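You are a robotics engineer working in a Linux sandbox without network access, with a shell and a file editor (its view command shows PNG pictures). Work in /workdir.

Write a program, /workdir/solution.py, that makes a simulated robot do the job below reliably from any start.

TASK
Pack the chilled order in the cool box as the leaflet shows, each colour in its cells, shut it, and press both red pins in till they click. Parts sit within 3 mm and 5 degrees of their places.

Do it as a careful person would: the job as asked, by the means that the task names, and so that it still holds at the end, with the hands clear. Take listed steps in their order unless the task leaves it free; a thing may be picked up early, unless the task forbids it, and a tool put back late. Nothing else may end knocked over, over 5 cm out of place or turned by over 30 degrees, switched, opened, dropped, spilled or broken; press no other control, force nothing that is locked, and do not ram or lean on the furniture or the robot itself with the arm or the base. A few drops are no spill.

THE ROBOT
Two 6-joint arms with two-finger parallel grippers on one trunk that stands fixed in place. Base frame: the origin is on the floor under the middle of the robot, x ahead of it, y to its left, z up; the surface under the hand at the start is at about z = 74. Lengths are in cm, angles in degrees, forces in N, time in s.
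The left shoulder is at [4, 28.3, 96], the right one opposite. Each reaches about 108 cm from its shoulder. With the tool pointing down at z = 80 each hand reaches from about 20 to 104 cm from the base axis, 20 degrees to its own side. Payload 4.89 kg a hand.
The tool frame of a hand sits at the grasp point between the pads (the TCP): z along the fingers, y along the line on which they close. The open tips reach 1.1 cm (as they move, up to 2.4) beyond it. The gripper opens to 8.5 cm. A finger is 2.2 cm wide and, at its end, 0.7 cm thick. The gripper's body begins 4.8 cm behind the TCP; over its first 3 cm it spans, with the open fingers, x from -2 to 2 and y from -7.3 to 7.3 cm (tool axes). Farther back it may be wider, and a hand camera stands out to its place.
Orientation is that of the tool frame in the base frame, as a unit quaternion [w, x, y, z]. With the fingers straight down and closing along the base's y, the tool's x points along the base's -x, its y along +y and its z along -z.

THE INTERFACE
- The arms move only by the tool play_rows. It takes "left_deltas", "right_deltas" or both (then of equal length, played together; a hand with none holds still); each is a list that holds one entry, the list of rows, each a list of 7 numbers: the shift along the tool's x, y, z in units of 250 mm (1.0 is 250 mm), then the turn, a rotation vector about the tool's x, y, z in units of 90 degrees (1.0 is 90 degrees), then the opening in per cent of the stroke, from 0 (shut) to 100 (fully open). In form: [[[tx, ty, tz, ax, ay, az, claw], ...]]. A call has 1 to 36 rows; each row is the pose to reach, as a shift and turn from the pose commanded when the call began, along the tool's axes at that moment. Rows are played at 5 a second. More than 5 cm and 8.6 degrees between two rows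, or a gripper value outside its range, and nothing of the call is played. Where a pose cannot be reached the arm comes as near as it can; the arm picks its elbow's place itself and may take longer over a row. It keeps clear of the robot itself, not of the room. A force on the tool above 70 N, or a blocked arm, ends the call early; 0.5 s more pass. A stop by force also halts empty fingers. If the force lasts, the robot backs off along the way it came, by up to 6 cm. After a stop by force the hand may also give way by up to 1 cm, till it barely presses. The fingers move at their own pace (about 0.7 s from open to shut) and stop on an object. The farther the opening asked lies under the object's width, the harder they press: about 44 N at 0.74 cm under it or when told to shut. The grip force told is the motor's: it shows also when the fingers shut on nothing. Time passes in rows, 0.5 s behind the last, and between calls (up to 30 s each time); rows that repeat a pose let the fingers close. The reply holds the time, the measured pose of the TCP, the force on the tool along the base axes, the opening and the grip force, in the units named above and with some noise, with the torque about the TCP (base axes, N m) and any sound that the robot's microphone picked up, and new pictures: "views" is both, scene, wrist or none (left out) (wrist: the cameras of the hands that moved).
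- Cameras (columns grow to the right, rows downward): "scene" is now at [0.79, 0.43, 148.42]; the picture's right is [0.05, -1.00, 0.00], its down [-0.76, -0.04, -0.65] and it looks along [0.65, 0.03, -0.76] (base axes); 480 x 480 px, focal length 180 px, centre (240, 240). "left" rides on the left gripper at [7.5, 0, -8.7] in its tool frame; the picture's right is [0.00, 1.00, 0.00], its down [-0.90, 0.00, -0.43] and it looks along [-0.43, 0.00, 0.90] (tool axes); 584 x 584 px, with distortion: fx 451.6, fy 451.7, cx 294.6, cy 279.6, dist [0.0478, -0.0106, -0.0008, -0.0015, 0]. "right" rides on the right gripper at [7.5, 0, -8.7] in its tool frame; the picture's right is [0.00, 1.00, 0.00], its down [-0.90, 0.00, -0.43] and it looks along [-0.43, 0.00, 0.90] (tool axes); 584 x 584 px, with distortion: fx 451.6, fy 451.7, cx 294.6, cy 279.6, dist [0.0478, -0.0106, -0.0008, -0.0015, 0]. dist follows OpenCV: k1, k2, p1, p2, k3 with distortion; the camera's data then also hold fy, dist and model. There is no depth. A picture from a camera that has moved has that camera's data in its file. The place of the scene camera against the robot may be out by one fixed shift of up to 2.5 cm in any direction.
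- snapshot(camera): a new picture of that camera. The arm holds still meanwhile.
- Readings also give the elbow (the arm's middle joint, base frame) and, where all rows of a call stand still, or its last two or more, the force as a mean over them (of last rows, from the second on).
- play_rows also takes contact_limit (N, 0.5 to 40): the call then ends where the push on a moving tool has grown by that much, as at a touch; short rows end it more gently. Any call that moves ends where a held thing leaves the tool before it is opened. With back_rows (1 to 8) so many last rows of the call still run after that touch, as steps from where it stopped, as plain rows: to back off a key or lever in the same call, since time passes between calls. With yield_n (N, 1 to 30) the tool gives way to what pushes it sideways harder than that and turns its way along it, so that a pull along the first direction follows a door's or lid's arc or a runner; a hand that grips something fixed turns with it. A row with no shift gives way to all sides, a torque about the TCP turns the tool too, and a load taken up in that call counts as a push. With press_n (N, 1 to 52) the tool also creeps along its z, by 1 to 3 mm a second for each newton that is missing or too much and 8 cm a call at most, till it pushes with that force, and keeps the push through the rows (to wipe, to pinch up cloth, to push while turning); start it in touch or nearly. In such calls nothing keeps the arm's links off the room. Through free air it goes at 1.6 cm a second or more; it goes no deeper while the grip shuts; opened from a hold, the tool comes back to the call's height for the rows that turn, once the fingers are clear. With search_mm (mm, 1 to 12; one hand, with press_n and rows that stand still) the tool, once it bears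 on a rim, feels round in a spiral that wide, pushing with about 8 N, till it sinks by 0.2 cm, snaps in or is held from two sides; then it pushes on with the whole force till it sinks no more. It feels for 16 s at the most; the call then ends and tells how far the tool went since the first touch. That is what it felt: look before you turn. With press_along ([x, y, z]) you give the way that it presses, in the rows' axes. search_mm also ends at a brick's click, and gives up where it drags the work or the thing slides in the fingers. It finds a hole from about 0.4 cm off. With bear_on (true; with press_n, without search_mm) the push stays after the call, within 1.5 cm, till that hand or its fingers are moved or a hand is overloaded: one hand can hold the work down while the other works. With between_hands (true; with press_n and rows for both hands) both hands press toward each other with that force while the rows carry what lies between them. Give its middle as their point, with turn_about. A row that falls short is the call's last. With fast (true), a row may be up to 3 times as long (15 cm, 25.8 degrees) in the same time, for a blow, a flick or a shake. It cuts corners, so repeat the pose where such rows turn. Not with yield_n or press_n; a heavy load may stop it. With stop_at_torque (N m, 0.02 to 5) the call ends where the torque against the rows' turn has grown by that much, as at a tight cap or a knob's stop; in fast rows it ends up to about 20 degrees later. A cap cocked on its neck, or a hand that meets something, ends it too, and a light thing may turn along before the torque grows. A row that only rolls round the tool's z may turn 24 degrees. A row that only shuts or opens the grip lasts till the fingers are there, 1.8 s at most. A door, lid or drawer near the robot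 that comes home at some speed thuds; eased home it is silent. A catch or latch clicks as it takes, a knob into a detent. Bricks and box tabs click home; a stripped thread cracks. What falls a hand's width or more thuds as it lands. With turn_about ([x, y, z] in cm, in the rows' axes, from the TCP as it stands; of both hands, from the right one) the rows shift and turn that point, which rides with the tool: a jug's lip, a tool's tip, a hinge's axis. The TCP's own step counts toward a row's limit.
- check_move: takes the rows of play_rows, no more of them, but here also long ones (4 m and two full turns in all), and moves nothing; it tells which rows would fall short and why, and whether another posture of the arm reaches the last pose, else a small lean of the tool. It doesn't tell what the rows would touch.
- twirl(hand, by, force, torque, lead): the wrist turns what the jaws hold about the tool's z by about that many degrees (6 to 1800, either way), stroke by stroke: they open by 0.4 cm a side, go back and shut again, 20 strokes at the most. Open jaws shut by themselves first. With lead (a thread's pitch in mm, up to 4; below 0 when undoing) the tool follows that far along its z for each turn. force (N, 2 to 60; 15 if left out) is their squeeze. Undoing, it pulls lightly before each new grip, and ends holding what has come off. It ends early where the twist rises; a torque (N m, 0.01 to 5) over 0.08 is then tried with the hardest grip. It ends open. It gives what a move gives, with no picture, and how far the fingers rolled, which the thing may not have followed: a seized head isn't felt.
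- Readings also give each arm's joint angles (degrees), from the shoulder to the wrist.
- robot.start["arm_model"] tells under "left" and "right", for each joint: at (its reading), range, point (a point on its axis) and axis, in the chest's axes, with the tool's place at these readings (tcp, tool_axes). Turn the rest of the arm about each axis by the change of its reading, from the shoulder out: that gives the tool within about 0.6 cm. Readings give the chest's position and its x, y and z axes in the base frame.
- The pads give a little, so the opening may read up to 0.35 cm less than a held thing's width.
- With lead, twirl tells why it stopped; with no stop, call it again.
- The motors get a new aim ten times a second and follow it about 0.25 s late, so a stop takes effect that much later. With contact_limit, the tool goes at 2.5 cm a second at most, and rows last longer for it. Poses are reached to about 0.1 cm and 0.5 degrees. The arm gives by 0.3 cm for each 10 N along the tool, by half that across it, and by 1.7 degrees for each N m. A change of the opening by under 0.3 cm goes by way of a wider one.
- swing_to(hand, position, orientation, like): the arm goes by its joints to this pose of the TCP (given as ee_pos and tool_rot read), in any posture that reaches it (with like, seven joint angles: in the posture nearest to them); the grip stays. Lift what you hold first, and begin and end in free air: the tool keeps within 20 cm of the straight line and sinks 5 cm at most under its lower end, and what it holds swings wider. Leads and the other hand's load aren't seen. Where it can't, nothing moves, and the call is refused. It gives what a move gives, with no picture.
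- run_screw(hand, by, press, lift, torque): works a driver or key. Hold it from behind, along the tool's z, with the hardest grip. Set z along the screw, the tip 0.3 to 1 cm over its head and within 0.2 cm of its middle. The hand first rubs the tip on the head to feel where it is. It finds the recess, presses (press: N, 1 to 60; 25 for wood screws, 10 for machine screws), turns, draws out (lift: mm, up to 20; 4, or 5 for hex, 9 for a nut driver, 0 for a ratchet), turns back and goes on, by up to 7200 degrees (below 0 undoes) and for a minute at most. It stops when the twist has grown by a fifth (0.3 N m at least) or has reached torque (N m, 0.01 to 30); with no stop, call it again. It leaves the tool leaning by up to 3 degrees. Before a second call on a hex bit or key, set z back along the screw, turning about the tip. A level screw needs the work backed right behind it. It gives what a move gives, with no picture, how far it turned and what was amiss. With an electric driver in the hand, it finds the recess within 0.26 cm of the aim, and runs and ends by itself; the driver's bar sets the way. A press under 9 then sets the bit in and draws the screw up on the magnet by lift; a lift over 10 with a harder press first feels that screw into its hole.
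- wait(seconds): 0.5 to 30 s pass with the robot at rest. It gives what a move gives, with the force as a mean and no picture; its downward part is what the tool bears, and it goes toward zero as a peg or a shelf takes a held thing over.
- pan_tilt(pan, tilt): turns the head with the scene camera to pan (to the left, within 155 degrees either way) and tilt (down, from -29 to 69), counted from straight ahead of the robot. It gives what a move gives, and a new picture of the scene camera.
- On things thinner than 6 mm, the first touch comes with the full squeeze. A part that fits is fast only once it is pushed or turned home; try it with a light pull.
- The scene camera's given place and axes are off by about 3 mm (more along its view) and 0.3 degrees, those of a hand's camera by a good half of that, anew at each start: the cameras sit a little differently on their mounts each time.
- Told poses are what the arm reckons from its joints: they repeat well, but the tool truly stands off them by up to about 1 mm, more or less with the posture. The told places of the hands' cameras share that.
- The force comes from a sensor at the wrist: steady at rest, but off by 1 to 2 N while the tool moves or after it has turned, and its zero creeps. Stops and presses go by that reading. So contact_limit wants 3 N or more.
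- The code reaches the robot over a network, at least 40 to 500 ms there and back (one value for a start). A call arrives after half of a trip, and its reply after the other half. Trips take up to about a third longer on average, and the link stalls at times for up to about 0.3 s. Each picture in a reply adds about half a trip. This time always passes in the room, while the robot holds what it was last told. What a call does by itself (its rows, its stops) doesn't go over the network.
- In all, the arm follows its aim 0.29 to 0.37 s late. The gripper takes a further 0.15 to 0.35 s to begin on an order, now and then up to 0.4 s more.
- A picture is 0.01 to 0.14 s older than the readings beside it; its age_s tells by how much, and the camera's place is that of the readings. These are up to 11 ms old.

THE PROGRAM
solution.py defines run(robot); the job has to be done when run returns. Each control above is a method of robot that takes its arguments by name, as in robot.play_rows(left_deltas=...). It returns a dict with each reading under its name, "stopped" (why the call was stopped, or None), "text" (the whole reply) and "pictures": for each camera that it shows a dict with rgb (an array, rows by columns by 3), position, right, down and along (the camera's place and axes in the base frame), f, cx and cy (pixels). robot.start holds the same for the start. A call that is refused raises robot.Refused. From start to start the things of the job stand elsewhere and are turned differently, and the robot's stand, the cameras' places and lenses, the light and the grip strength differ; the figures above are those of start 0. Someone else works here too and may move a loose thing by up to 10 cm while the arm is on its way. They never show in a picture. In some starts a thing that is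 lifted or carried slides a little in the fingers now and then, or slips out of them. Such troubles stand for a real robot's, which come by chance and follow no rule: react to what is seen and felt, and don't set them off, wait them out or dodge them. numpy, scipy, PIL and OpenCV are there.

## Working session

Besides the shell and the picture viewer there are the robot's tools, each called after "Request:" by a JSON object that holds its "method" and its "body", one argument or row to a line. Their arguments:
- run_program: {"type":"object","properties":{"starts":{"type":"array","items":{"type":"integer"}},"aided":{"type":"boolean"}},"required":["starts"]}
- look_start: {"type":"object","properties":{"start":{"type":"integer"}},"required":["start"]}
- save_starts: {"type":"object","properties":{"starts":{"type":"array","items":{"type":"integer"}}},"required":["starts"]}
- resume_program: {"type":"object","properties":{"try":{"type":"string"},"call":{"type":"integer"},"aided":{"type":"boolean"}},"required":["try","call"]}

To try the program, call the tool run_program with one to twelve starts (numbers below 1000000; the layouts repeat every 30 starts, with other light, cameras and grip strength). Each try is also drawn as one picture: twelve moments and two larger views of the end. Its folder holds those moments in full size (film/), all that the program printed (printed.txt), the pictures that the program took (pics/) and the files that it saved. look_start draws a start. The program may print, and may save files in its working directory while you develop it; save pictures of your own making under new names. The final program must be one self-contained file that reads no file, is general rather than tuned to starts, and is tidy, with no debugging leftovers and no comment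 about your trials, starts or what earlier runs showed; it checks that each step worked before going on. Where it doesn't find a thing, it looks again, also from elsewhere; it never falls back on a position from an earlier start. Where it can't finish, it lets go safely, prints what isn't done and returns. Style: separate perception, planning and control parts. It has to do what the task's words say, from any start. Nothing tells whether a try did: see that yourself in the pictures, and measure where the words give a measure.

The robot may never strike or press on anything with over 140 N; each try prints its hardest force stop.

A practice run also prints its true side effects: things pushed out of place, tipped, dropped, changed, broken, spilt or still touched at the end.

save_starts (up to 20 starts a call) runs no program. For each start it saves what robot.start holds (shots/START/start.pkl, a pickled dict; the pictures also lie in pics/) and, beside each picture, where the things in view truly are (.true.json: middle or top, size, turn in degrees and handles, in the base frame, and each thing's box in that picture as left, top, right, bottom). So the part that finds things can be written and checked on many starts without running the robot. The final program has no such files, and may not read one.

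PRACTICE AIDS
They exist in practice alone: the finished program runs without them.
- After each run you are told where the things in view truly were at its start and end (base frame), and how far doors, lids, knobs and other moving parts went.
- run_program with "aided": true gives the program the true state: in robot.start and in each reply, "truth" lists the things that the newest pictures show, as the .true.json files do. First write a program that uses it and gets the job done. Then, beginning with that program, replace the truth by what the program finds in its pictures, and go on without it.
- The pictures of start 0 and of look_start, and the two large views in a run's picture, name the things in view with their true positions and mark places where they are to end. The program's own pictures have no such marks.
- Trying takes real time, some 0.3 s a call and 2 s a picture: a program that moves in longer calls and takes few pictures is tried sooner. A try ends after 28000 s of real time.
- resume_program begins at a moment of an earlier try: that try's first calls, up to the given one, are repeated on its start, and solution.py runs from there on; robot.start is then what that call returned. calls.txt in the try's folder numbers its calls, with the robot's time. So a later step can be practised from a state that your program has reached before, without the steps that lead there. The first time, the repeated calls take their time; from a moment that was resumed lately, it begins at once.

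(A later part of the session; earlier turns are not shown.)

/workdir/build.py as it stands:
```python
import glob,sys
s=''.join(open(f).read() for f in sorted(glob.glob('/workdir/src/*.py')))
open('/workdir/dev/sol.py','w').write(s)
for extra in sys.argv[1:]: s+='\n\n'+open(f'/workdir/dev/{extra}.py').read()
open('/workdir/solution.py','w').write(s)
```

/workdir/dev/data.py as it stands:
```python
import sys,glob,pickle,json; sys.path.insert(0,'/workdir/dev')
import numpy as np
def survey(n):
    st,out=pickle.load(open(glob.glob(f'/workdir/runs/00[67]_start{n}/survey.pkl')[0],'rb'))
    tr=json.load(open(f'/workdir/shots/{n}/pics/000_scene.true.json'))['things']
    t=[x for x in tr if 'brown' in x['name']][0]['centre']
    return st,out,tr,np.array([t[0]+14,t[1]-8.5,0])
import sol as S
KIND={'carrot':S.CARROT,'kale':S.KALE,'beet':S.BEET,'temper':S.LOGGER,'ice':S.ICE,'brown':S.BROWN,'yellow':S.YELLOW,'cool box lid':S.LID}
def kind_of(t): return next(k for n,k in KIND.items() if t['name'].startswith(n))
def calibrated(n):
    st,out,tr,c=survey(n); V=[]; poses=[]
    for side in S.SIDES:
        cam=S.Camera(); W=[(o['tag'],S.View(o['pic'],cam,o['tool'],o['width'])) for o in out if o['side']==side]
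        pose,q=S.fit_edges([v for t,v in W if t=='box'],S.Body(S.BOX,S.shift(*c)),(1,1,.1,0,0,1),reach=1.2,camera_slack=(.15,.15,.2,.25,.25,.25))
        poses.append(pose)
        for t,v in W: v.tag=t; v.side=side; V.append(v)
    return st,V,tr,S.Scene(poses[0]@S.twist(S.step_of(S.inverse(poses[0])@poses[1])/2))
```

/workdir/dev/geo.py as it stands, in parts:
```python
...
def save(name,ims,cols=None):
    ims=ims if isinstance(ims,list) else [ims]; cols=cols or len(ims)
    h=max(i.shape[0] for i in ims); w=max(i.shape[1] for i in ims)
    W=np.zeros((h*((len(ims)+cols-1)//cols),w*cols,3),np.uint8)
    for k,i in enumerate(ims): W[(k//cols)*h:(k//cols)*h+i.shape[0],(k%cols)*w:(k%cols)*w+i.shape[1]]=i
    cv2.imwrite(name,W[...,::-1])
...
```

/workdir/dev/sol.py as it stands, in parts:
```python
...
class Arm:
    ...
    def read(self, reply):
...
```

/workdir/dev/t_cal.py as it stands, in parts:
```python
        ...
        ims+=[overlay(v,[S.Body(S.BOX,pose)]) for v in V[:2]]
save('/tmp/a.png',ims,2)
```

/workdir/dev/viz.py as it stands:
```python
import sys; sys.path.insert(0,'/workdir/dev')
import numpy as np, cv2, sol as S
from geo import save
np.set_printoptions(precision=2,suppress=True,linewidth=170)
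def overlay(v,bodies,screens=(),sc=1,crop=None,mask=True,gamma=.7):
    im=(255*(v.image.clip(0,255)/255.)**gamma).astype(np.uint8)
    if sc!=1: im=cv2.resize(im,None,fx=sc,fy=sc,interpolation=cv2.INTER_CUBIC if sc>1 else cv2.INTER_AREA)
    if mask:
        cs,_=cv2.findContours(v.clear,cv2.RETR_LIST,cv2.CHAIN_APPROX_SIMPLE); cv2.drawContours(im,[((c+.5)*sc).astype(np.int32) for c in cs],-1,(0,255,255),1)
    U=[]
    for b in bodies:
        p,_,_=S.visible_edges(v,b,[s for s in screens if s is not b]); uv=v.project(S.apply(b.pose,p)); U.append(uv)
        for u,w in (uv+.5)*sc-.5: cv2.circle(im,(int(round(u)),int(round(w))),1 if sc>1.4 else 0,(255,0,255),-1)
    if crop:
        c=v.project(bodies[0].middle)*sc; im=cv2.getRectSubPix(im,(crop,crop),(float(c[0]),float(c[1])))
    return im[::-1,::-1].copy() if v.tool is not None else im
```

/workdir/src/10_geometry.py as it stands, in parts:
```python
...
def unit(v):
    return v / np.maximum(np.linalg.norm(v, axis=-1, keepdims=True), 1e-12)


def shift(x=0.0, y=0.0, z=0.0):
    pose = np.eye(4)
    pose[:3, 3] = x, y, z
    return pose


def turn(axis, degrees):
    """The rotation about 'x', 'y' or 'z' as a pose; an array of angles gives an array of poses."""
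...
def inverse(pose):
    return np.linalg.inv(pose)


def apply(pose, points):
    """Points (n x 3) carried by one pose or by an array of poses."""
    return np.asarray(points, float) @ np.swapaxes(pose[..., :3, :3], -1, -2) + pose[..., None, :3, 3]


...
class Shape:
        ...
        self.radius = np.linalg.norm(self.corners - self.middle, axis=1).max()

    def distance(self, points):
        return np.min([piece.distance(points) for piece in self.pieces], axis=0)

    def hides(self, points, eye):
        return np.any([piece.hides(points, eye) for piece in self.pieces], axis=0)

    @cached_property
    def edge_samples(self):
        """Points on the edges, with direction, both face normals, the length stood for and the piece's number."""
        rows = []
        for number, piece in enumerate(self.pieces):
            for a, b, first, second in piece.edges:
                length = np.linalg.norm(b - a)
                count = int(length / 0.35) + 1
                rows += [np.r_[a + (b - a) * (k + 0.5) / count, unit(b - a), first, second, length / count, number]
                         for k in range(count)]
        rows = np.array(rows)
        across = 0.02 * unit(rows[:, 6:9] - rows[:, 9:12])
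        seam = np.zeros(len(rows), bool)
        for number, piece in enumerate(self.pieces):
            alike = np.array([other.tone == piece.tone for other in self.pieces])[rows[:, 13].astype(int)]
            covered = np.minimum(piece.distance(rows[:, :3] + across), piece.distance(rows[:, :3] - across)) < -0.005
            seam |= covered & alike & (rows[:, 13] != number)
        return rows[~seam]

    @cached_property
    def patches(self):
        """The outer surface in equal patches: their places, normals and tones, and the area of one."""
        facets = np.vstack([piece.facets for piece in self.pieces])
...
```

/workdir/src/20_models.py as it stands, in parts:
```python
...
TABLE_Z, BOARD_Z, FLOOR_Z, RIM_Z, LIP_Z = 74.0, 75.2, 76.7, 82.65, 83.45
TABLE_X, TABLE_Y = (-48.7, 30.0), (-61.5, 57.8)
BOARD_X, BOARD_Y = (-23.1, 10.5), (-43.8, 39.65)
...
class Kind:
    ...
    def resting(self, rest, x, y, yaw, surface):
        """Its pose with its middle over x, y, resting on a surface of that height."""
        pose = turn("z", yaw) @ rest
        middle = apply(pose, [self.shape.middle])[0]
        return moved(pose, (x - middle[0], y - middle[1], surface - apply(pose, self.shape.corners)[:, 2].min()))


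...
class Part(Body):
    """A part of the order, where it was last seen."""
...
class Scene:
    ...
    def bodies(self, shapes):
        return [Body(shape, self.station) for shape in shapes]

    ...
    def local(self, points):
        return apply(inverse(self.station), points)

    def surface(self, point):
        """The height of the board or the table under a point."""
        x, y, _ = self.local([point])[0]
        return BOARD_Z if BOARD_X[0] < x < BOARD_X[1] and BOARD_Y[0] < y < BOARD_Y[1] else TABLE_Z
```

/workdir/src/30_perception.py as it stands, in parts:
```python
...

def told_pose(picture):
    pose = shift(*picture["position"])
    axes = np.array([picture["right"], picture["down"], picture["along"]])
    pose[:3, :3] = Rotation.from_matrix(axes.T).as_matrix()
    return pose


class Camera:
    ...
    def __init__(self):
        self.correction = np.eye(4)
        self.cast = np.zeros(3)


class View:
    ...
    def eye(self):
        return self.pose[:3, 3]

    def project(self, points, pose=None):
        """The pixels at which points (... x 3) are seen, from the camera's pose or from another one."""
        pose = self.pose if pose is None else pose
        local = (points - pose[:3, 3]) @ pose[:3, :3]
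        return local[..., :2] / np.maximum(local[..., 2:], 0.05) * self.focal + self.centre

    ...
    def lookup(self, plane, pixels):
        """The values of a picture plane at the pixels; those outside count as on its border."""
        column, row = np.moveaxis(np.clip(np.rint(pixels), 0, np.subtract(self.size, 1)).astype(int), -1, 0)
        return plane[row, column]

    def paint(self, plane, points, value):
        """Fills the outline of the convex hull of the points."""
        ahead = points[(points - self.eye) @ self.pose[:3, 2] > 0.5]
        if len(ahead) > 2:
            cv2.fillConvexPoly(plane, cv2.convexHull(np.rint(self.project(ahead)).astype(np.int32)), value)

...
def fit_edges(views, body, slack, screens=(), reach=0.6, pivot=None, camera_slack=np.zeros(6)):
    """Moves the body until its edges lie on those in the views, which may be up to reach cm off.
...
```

```bash
cd /workdir && python3 - <<'EOF'
p='src/30_perception.py'; s=open(p).read()
s=s.replace('''

def told_pose(picture):''','''
# Typical log(red / green) and log(blue / green) of each tone under neutral light.
PALETTE = {"white": [(0.0, 0.0)], "mat": [(-0.3, 0.29)], "wood": [(0.2, -0.33)], "brown": [(0.33, -0.45)],
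           "ice": [(-1.1, 0.5), (-0.68, 0.38)], "yellow": [(0.09, -0.72), (0.2, -1.1)],
           "orange": [(0.56, -1.25), (0.87, -1.2), (0.55, -0.8)], "red": [(1.4, -0.1), (0.95, -0.1)],
           "green": [(-0.95, -0.8), (-0.28, -1.1), (-0.33, -0.55)], "purple": [(0.95, 0.9), (1.05, 0.55), (0.5, 0.25)]}
TONES = [*PALETTE, "dark", "hole", "unseen"]
DARKNESS = 50.0
LOOKS_LIKE = {"wood": ("wood", "brown"), "brown": ("wood", "brown"), "hole": ()}


def tone_numbers(*tones):
    return [TONES.index(other) for tone in tones for other in LOOKS_LIKE.get(tone, (tone,))]


def chroma(colours):
    logs = np.log(colours + 4.0)
    return logs[..., ::2] - logs[..., 1:2]


def told_pose(picture):''')
s=s.replace("self.cast = np.zeros(3)","self.cast = np.array([-0.09, 0.02])")
s=s.replace('''    def project(self, points, pose=None):''','''    @cached_property
    def labels(self):
        """The number of each pixel's tone."""
        tint = chroma(self.image) - self.camera.cast.astype(np.float32)
        labels, nearest = np.zeros(self.clear.shape, np.uint8), np.full(self.clear.shape, np.inf, np.float32)
        for number, samples in enumerate(PALETTE.values()):
            for red, blue in samples:
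                apart = (tint[..., 0] - red) ** 2 + (tint[..., 1] - blue) ** 2
                labels[apart < nearest] = number
                nearest = np.minimum(nearest, apart)
        labels[(labels == TONES.index("white")) & (self.image[..., 1] < DARKNESS)] = TONES.index("dark")
        labels[self.clear == 0] = TONES.index("unseen")
        return labels

    def project(self, points, pose=None):''')
s+='''def agreement(views, labels, shape, poses, tone):
    """How the shape, at each of the poses, agrees with the views' labels.

    Returns a score, the area that shows in the main tone and the area where bare ground shows instead;
    each view counts up to 1."""
    places, normals, tones, _ = shape.patches
    worth = np.full((len(TONES), len(TONES)), -0.15)
    worth[:, tone_numbers("mat", "wood")] = -1.0
    worth[:, TONES.index("unseen")] = 0.0
    for own in np.unique(tones):
        worth[TONES.index(own), tone_numbers(own)] = 1.0
    expected = np.array([TONES.index(own) for own in tones])
    points, normals = apply(poses, places), normals @ np.swapaxes(poses[:, :3, :3], 1, 2)
    totals = np.zeros((3, len(poses)))
    for view, plane in zip(views, labels):
        facing = np.maximum(np.einsum("hpk,hk->hp", normals, unit(view.eye - points[:, 0])), 0.0)
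        value = worth[expected, view.lookup(plane, view.project(points))]
        totals += np.sum(facing * [value, (value == 1.0) & (tones == tone), value == -1.0], axis=-1) / (len(places) / 4)
    return totals


class Search:
    """Looks for parts in a set of views. What the known bodies account for is left out of them."""

    def __init__(self, scene, views, known):
        self.scene, self.views, self.known = scene, views, []
        self.labels = [view.labels.copy() for view in views]
        self.chance = np.random.default_rng(0)
        for body in known:
            self.account_for(body)

    def account_for(self, body):
        self.known.append(body)
        for view, labels in zip(self.views, self.labels):
            for tone in {piece.tone for piece in body.shape.pieces}:
                cover = np.zeros_like(labels)
                for piece in body.shape.pieces:
                    if piece.tone == tone:
                        view.paint(cover, apply(body.pose, piece.corners), 1)
                if cover.any():
                    alike = np.isin(np.arange(len(TONES)), tone_numbers(tone, "dark"))
                    labels[(cv2.dilate(cover, np.ones((5, 5))) > 0) & alike[labels]] = TONES.index("unseen")

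    def showing(self, point):
        """The views in which a point lies well inside the picture, with their labels."""
        pairs = [(view, labels) for view, labels in zip(self.views, self.labels)
                 if np.all(np.abs(view.project(point) / view.size - 0.5) < 0.55)]
        return [view for view, _ in pairs], [labels for _, labels in pairs]

    def judge(self, kind, pose, slack=(0.5, 0.5, 0.08, 0.3, 0.3, 10.0), reach=0.5):
        """Refines a supposed pose by the edges. Returns it with a score, which is 0 if the part is not there."""
        part = Part(kind, pose)
        views, labels = self.showing(part.middle)
        if not views:
            return pose, 0.0
        pose, confirmed = fit_edges(views, part, slack, self.known, reach)
        score, shown, bare = agreement(views, labels, kind.shape, pose[None], kind.tone)[:, 0]
        self.verdict = confirmed, score, shown, bare
        plausible = shown > 0.15 and bare < 0.3 * shown and confirmed > 0.4
        return pose, max(score, 0.01) * confirmed * plausible

    def blobs(self, kind):
        """Yields views and pixels where the kind's tone shows on the table unaccounted for, thickest first."""
        tried = [np.zeros(labels.shape, np.uint8) for labels in self.labels]
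        table = apply(self.scene.station, [(x, y, 78.0) for x in np.linspace(*TABLE_X, 20) for y in np.linspace(*TABLE_Y, 20)])
        for view, done in zip(self.views, tried):
            view.paint(done, table, 1)
            done ^= 1
        for _ in range(12):
            best = 0.12 * np.median(kind.shape.high - kind.shape.low), None, None, 0
            for number, (view, labels, done) in enumerate(zip(self.views, self.labels, tried)):
                mask = cv2.morphologyEx((labels == TONES.index(kind.tone)).astype(np.uint8), cv2.MORPH_CLOSE, np.ones((3, 3)))
                _, depth, _, pixel = cv2.minMaxLoc(cv2.distanceTransform(mask, cv2.DIST_L2, 3) * (done == 0))
                thickness = depth * (view.eye[2] - 78.0) / view.focal[0]
                if thickness > best[0]:
                    best = thickness, number, pixel, depth
            _, number, pixel, depth = best
            if number is None:
                return
            cv2.circle(tried[number], pixel, int(2 * depth), 1, -1)
            yield self.views[number], np.array(pixel, float)

    def guesses(self, kind, view, pixel):
        """Resting poses in which the part would cover the pixel, in groups of one rest and a like heading."""
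        places, _, tones, _ = kind.shape.patches
        anchors = 0.7 * places[tones == kind.tone][:14] + 0.3 * kind.shape.middle
        sight = view.sight(pixel)
        for rest, surface in product(kind.rests, (TABLE_Z, BOARD_Z)):
            level = kind.resting(rest, 0.0, 0.0, 0.0, surface)
            for headings in [[0.0]] if kind.is_round and abs(rest[2, 2]) == 1 else np.arange(0, 360, 15).reshape(-1, 3):
                poses = np.repeat(turn("z", np.array(headings)) @ level, len(anchors), axis=0)
                offsets = apply(poses[::len(anchors)], anchors).reshape(-1, 3)
                poses[:, :2, 3] += (view.eye + (offsets[:, 2:] - view.eye[2]) / sight[2] * sight - offsets)[:, :2]
                middles = apply(poses, [kind.shape.middle])[:, 0]
                poses = poses[self.scene.may_bear(middles, surface)]
                if len(poses):
                    yield poses

    def climb(self, kind, poses, views, labels):
        """The pose near the given ones that agrees best with the views."""
        for spread in (1.0, 0.6, 0.3, 0.0):
            scores = agreement(views, labels, kind.shape, poses, kind.tone)[0]
            best = poses[np.argmax(scores)]
            pivot = shift(*Part(kind, best).middle)
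            steps = self.chance.normal(size=(60, 3)) * spread * np.arange(60).clip(0, 1)[:, None]
            poses = turn("z", 10 * steps[:, 2])
            poses[:, :2, 3] = steps[:, :2] * kind.shape.radius / 7
            poses = pivot @ poses @ inverse(pivot) @ best
        return best

    def find(self, kind, count):
        """Up to so many more parts of the kind."""
        found = []
        for view, pixel in self.blobs(kind):
            sight = view.sight(pixel)
            views, labels = self.showing(view.eye + (78.0 - view.eye[2]) / sight[2] * sight)
            groups = sorted(self.guesses(kind, view, pixel),
                            key=lambda poses: -agreement(views, labels, kind.shape, poses, kind.tone)[0].max())
            pose, score = max((self.judge(kind, self.climb(kind, poses, views, labels)) for poses in groups[:5]),
                              key=lambda result: result[1], default=(None, 0.0))
            if score > 0:
                found.append(Part(kind, pose))
                self.judge(kind, pose); found[-1].verdict = self.verdict
                self.account_for(found[-1])
                if len(found) == count:
                    break
        return found


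'''
open(p,'w').write(s)
p='src/20_models.py'; s=open(p).read()
s=s.replace('''    def surface(self, point):
        """The height of the board or the table under a point."""
        x, y, _ = self.local([point])[0]
        return BOARD_Z if BOARD_X[0] < x < BOARD_X[1] and BOARD_Y[0] < y < BOARD_Y[1] else TABLE_Z
''','''    def off_board(self, points):
        """How far the points lie outside the board, seen from above; below zero over it."""
        x, y, _ = self.local(points).T
        return np.max([BOARD_X[0] - x, x - BOARD_X[1], BOARD_Y[0] - y, y - BOARD_Y[1]], axis=0)

    def surface(self, point):
        """The height of the board or the table under a point."""
        return BOARD_Z if self.off_board([point])[0] < 0 else TABLE_Z

    def may_bear(self, points, surface):
        """Whether things roughly over these points could rest on a surface of that height."""
        return self.off_board(points) * (1 if surface == BOARD_Z else -1) < 1.5
''')
open(p,'w').write(s)
EOF
cat >> dev/data.py <<'EOF'
def balance(V,sc):
    for side in S.SIDES:
        W=[v for v in V if v.side==side and v.tag=='box']; P=S.apply(sc.station,[(x,y,S.RIM_Z) for x in(-7.6,7.6) for y in np.linspace(-10,10,20)])
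        W[0].camera.cast=np.median(np.vstack([S.chroma(v.lookup(v.image,v.project(P)))[v.lookup(v.clear,v.project(P))>0] for v in W]),0)
EOF
cat > dev/t_find.py <<'EOF'
from viz import *; from data import *; import time
verbose='-v' in sys.argv
for n in [int(a) for a in sys.argv[1:] if a!='-v']:
    st,V,tr,sc=calibrated(n); balance(V,sc); t0=time.time()
    se=S.Search(sc,V,sc.bodies(S.ON_TABLE)); parts=[]
    for kind,goals in sorted(S.LEAFLET,key=lambda e:[S.LID,S.BROWN,S.YELLOW,S.ICE,S.CARROT,S.KALE,S.BEET,S.LOGGER,S.PIN].index(e[0])):
        f=se.find(kind,len(goals)); parts+=f
        if len(f)!=len(goals): print(n,'MISSING',kind.name,len(f))
    errs=[]
    for t in tr:
        k=kind_of(t); c=[p for p in parts if p.kind is k]
        if not c: continue
        p=min(c,key=lambda p:np.linalg.norm(p.middle-t['centre'])); e=p.middle-t['centre']; errs.append(e); p.t=t
        if np.linalg.norm(e)>.35 or abs(p.tilt-t['tilt'])>3: print(n,'OFF',t['name'],t['centre'],t['tilt'],e,round(p.tilt),np.array(p.verdict))
    for p in parts:
        if verbose or p.kind is S.PIN or p.verdict[0]<.7 or p.verdict[3]>.12*p.verdict[2]: print('   ',n,p.kind.name,sc.local([p.middle])[0],round(p.tilt),np.array(p.verdict))
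    print(n,'t %.1f'%(time.time()-t0),'rms',np.sqrt(np.mean(np.square(errs),0)))
    pickle.dump((sc.station,[(p.kind.name,p.pose) for p in parts]),open(f'/workdir/dev/layout{n}.pkl','wb'))
save('/tmp/a.png',[overlay(V[i],parts,se.known) for i in(13,15,16,17,18,7)],3)
EOF
python3 build.py && python3 dev/t_find.py 6 -v
```

```text
6 MISSING ice block 2
6 MISSING carrot juice 1
6 MISSING beet juice 1
6 OFF ice block [47.9, -11.1, 76.8] 90 [ 17.4  -32.17  -1.78] 90 [0.99 3.17 3.84 0.65]
6 OFF ice block [48.8, 14.8, 75.0] 90 [ 30.08 -48.78   4.75] 0 [0.9  3.27 3.64 0.62]
6 OFF carrot juice bottle [52.0, -22.9, 78.4] 0 [ 23.03 -18.6   -0.11] 0 [0.88 2.71 2.49 0.6 ]
6 OFF beet juice bottle [51.3, -16.2, 78.4] 0 [ 33.67 -18.41   1.2 ] 0 [0.88 2.82 2.44 0.35]
6 OFF carrot juice bottle [72.8, -34.3, 79.6] 0 [ 2.23 -7.2  -1.31] 0 [0.88 2.71 2.49 0.6 ]
    6 lid [-5.64 27.42 78.74] 0 [0.81 5.63 5.68 0.02]
    6 brown strip [-19.03   8.45  77.56] 0 [0.61 2.72 2.96 0.18]
    6 brown strip [-14.03   8.48  77.56] 0 [0.67 3.79 4.03 0.17]
    6 yellow strip [-13.91  -7.97  77.71] 0 [0.69 5.6  6.05 0.41]
    6 yellow strip [-18.92  -8.    77.69] 0 [0.72 4.45 4.8  0.31]
    6 ice block [-13.97 -50.35  74.98] 90 [0.99 3.17 3.84 0.65]
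    6 ice block [ -0.41 -41.03  79.7 ] 0 [0.9  3.27 3.64 0.62]
    6 carrot juice [ -4.24 -48.55  78.25] 0 [0.88 2.71 2.49 0.6 ]
    6 kale juice [ -7.44 -31.07  79.54] 0 [0.86 3.71 2.96 0.25]
    6 kale juice [ 13.66 -28.71  78.34] 0 [0.82 4.76 3.42 0.35]
    6 beet juice [  5.69 -41.64  79.56] 0 [0.88 2.82 2.44 0.35]
    6 temperature logger [ 13.08 -37.31  78.26] 0 [0.8  3.65 4.26 0.58]
    6 pin [  6.1  -20.98  77.21] 0 [0.77 7.59 7.89 0.08]
    6 pin [  2.08 -31.53  77.19] 0 [0.85 5.86 6.28 0.19]
6 t 26.8 rms [13.41 16.11  1.34]
```

```bash
cd /workdir && cat >> dev/viz.py <<'EOF'
COL=dict(white=(255,255,255),mat=(30,40,110),wood=(220,190,140),brown=(130,80,30),ice=(0,170,255),yellow=(230,230,0),orange=(255,120,0),red=(255,0,0),green=(0,170,0),purple=(170,0,170),dark=(0,0,0),hole=(0,0,0),unseen=(110,110,110))
def lab(l,sc=1): 
    im=np.array([COL[t] for t in S.TONES],np.uint8)[l][::-1,::-1]
    return cv2.resize(im,None,fx=sc,fy=sc,interpolation=cv2.INTER_NEAREST)
EOF
python3 - <<'EOF'
import sys; sys.path.insert(0,'dev')
from viz import *; from data import *
st,V,tr,sc=calibrated(6); balance(V,sc)
se=S.Search(sc,V,sc.bodies(S.ON_TABLE))
save('/tmp/a.png',[lab(se.labels[i],.7) for i in(1,4,13,14,15,17,19,20)],4)
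import cProfile,pstats
pr=cProfile.Profile(); pr.enable()
for v,px in se.blobs(S.CARROT): print(V.index(v),px)
f=se.find(S.ICE,4); pr.disable(); pstats.Stats(pr).sort_stats('cumtime').print_stats(12)
EOF
```

```text
17 [54. 43.]
19 [81. 93.]
16 [264. 237.]
13 [309. 237.]
15 [ 34. 267.]
4 [ 35. 221.]
13 [101. 242.]
14 [448. 192.]
16 [344. 187.]
15 [110. 249.]
20 [276. 296.]
20 [262. 236.]
         2980181 function calls (2975528 primitive calls) in 5.972 seconds

   Ordered by: cumulative time
   List reduced from 278 to 12 due to restriction <12>

   ncalls  tottime  percall  cumtime  percall filename:lineno(function)
        1    0.001    0.001    5.805    5.805 /workdir/dev/sol.py:813(find)
 2014/122    0.001    0.000    4.424    0.036 {built-in method builtins.max}
       72    0.000    0.000    4.423    0.061 /workdir/dev/sol.py:821(<genexpr>)
       63    0.001    0.000    3.595    0.057 /workdir/dev/sol.py:752(judge)
       63    0.055    0.001    3.525    0.056 /workdir/dev/sol.py:662(fit_edges)
     1840    0.300    0.000    3.020    0.002 /workdir/dev/sol.py:625(match_edges)
     1840    0.182    0.000    2.168    0.001 /workdir/dev/sol.py:612(visible_edges)
      657    0.337    0.001    1.946    0.003 /workdir/dev/sol.py:703(agreement)
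    29212    0.377    0.000    1.482    0.000 /workdir/dev/sol.py:214(hides)
8410/5673    0.006    0.000    1.062    0.000 {built-in method builtins.sorted}
      354    0.001    0.000    0.996    0.003 /workdir/dev/sol.py:820(<lambda>)
       60    0.013    0.000    0.949    0.016 /workdir/dev/sol.py:801(climb)
```

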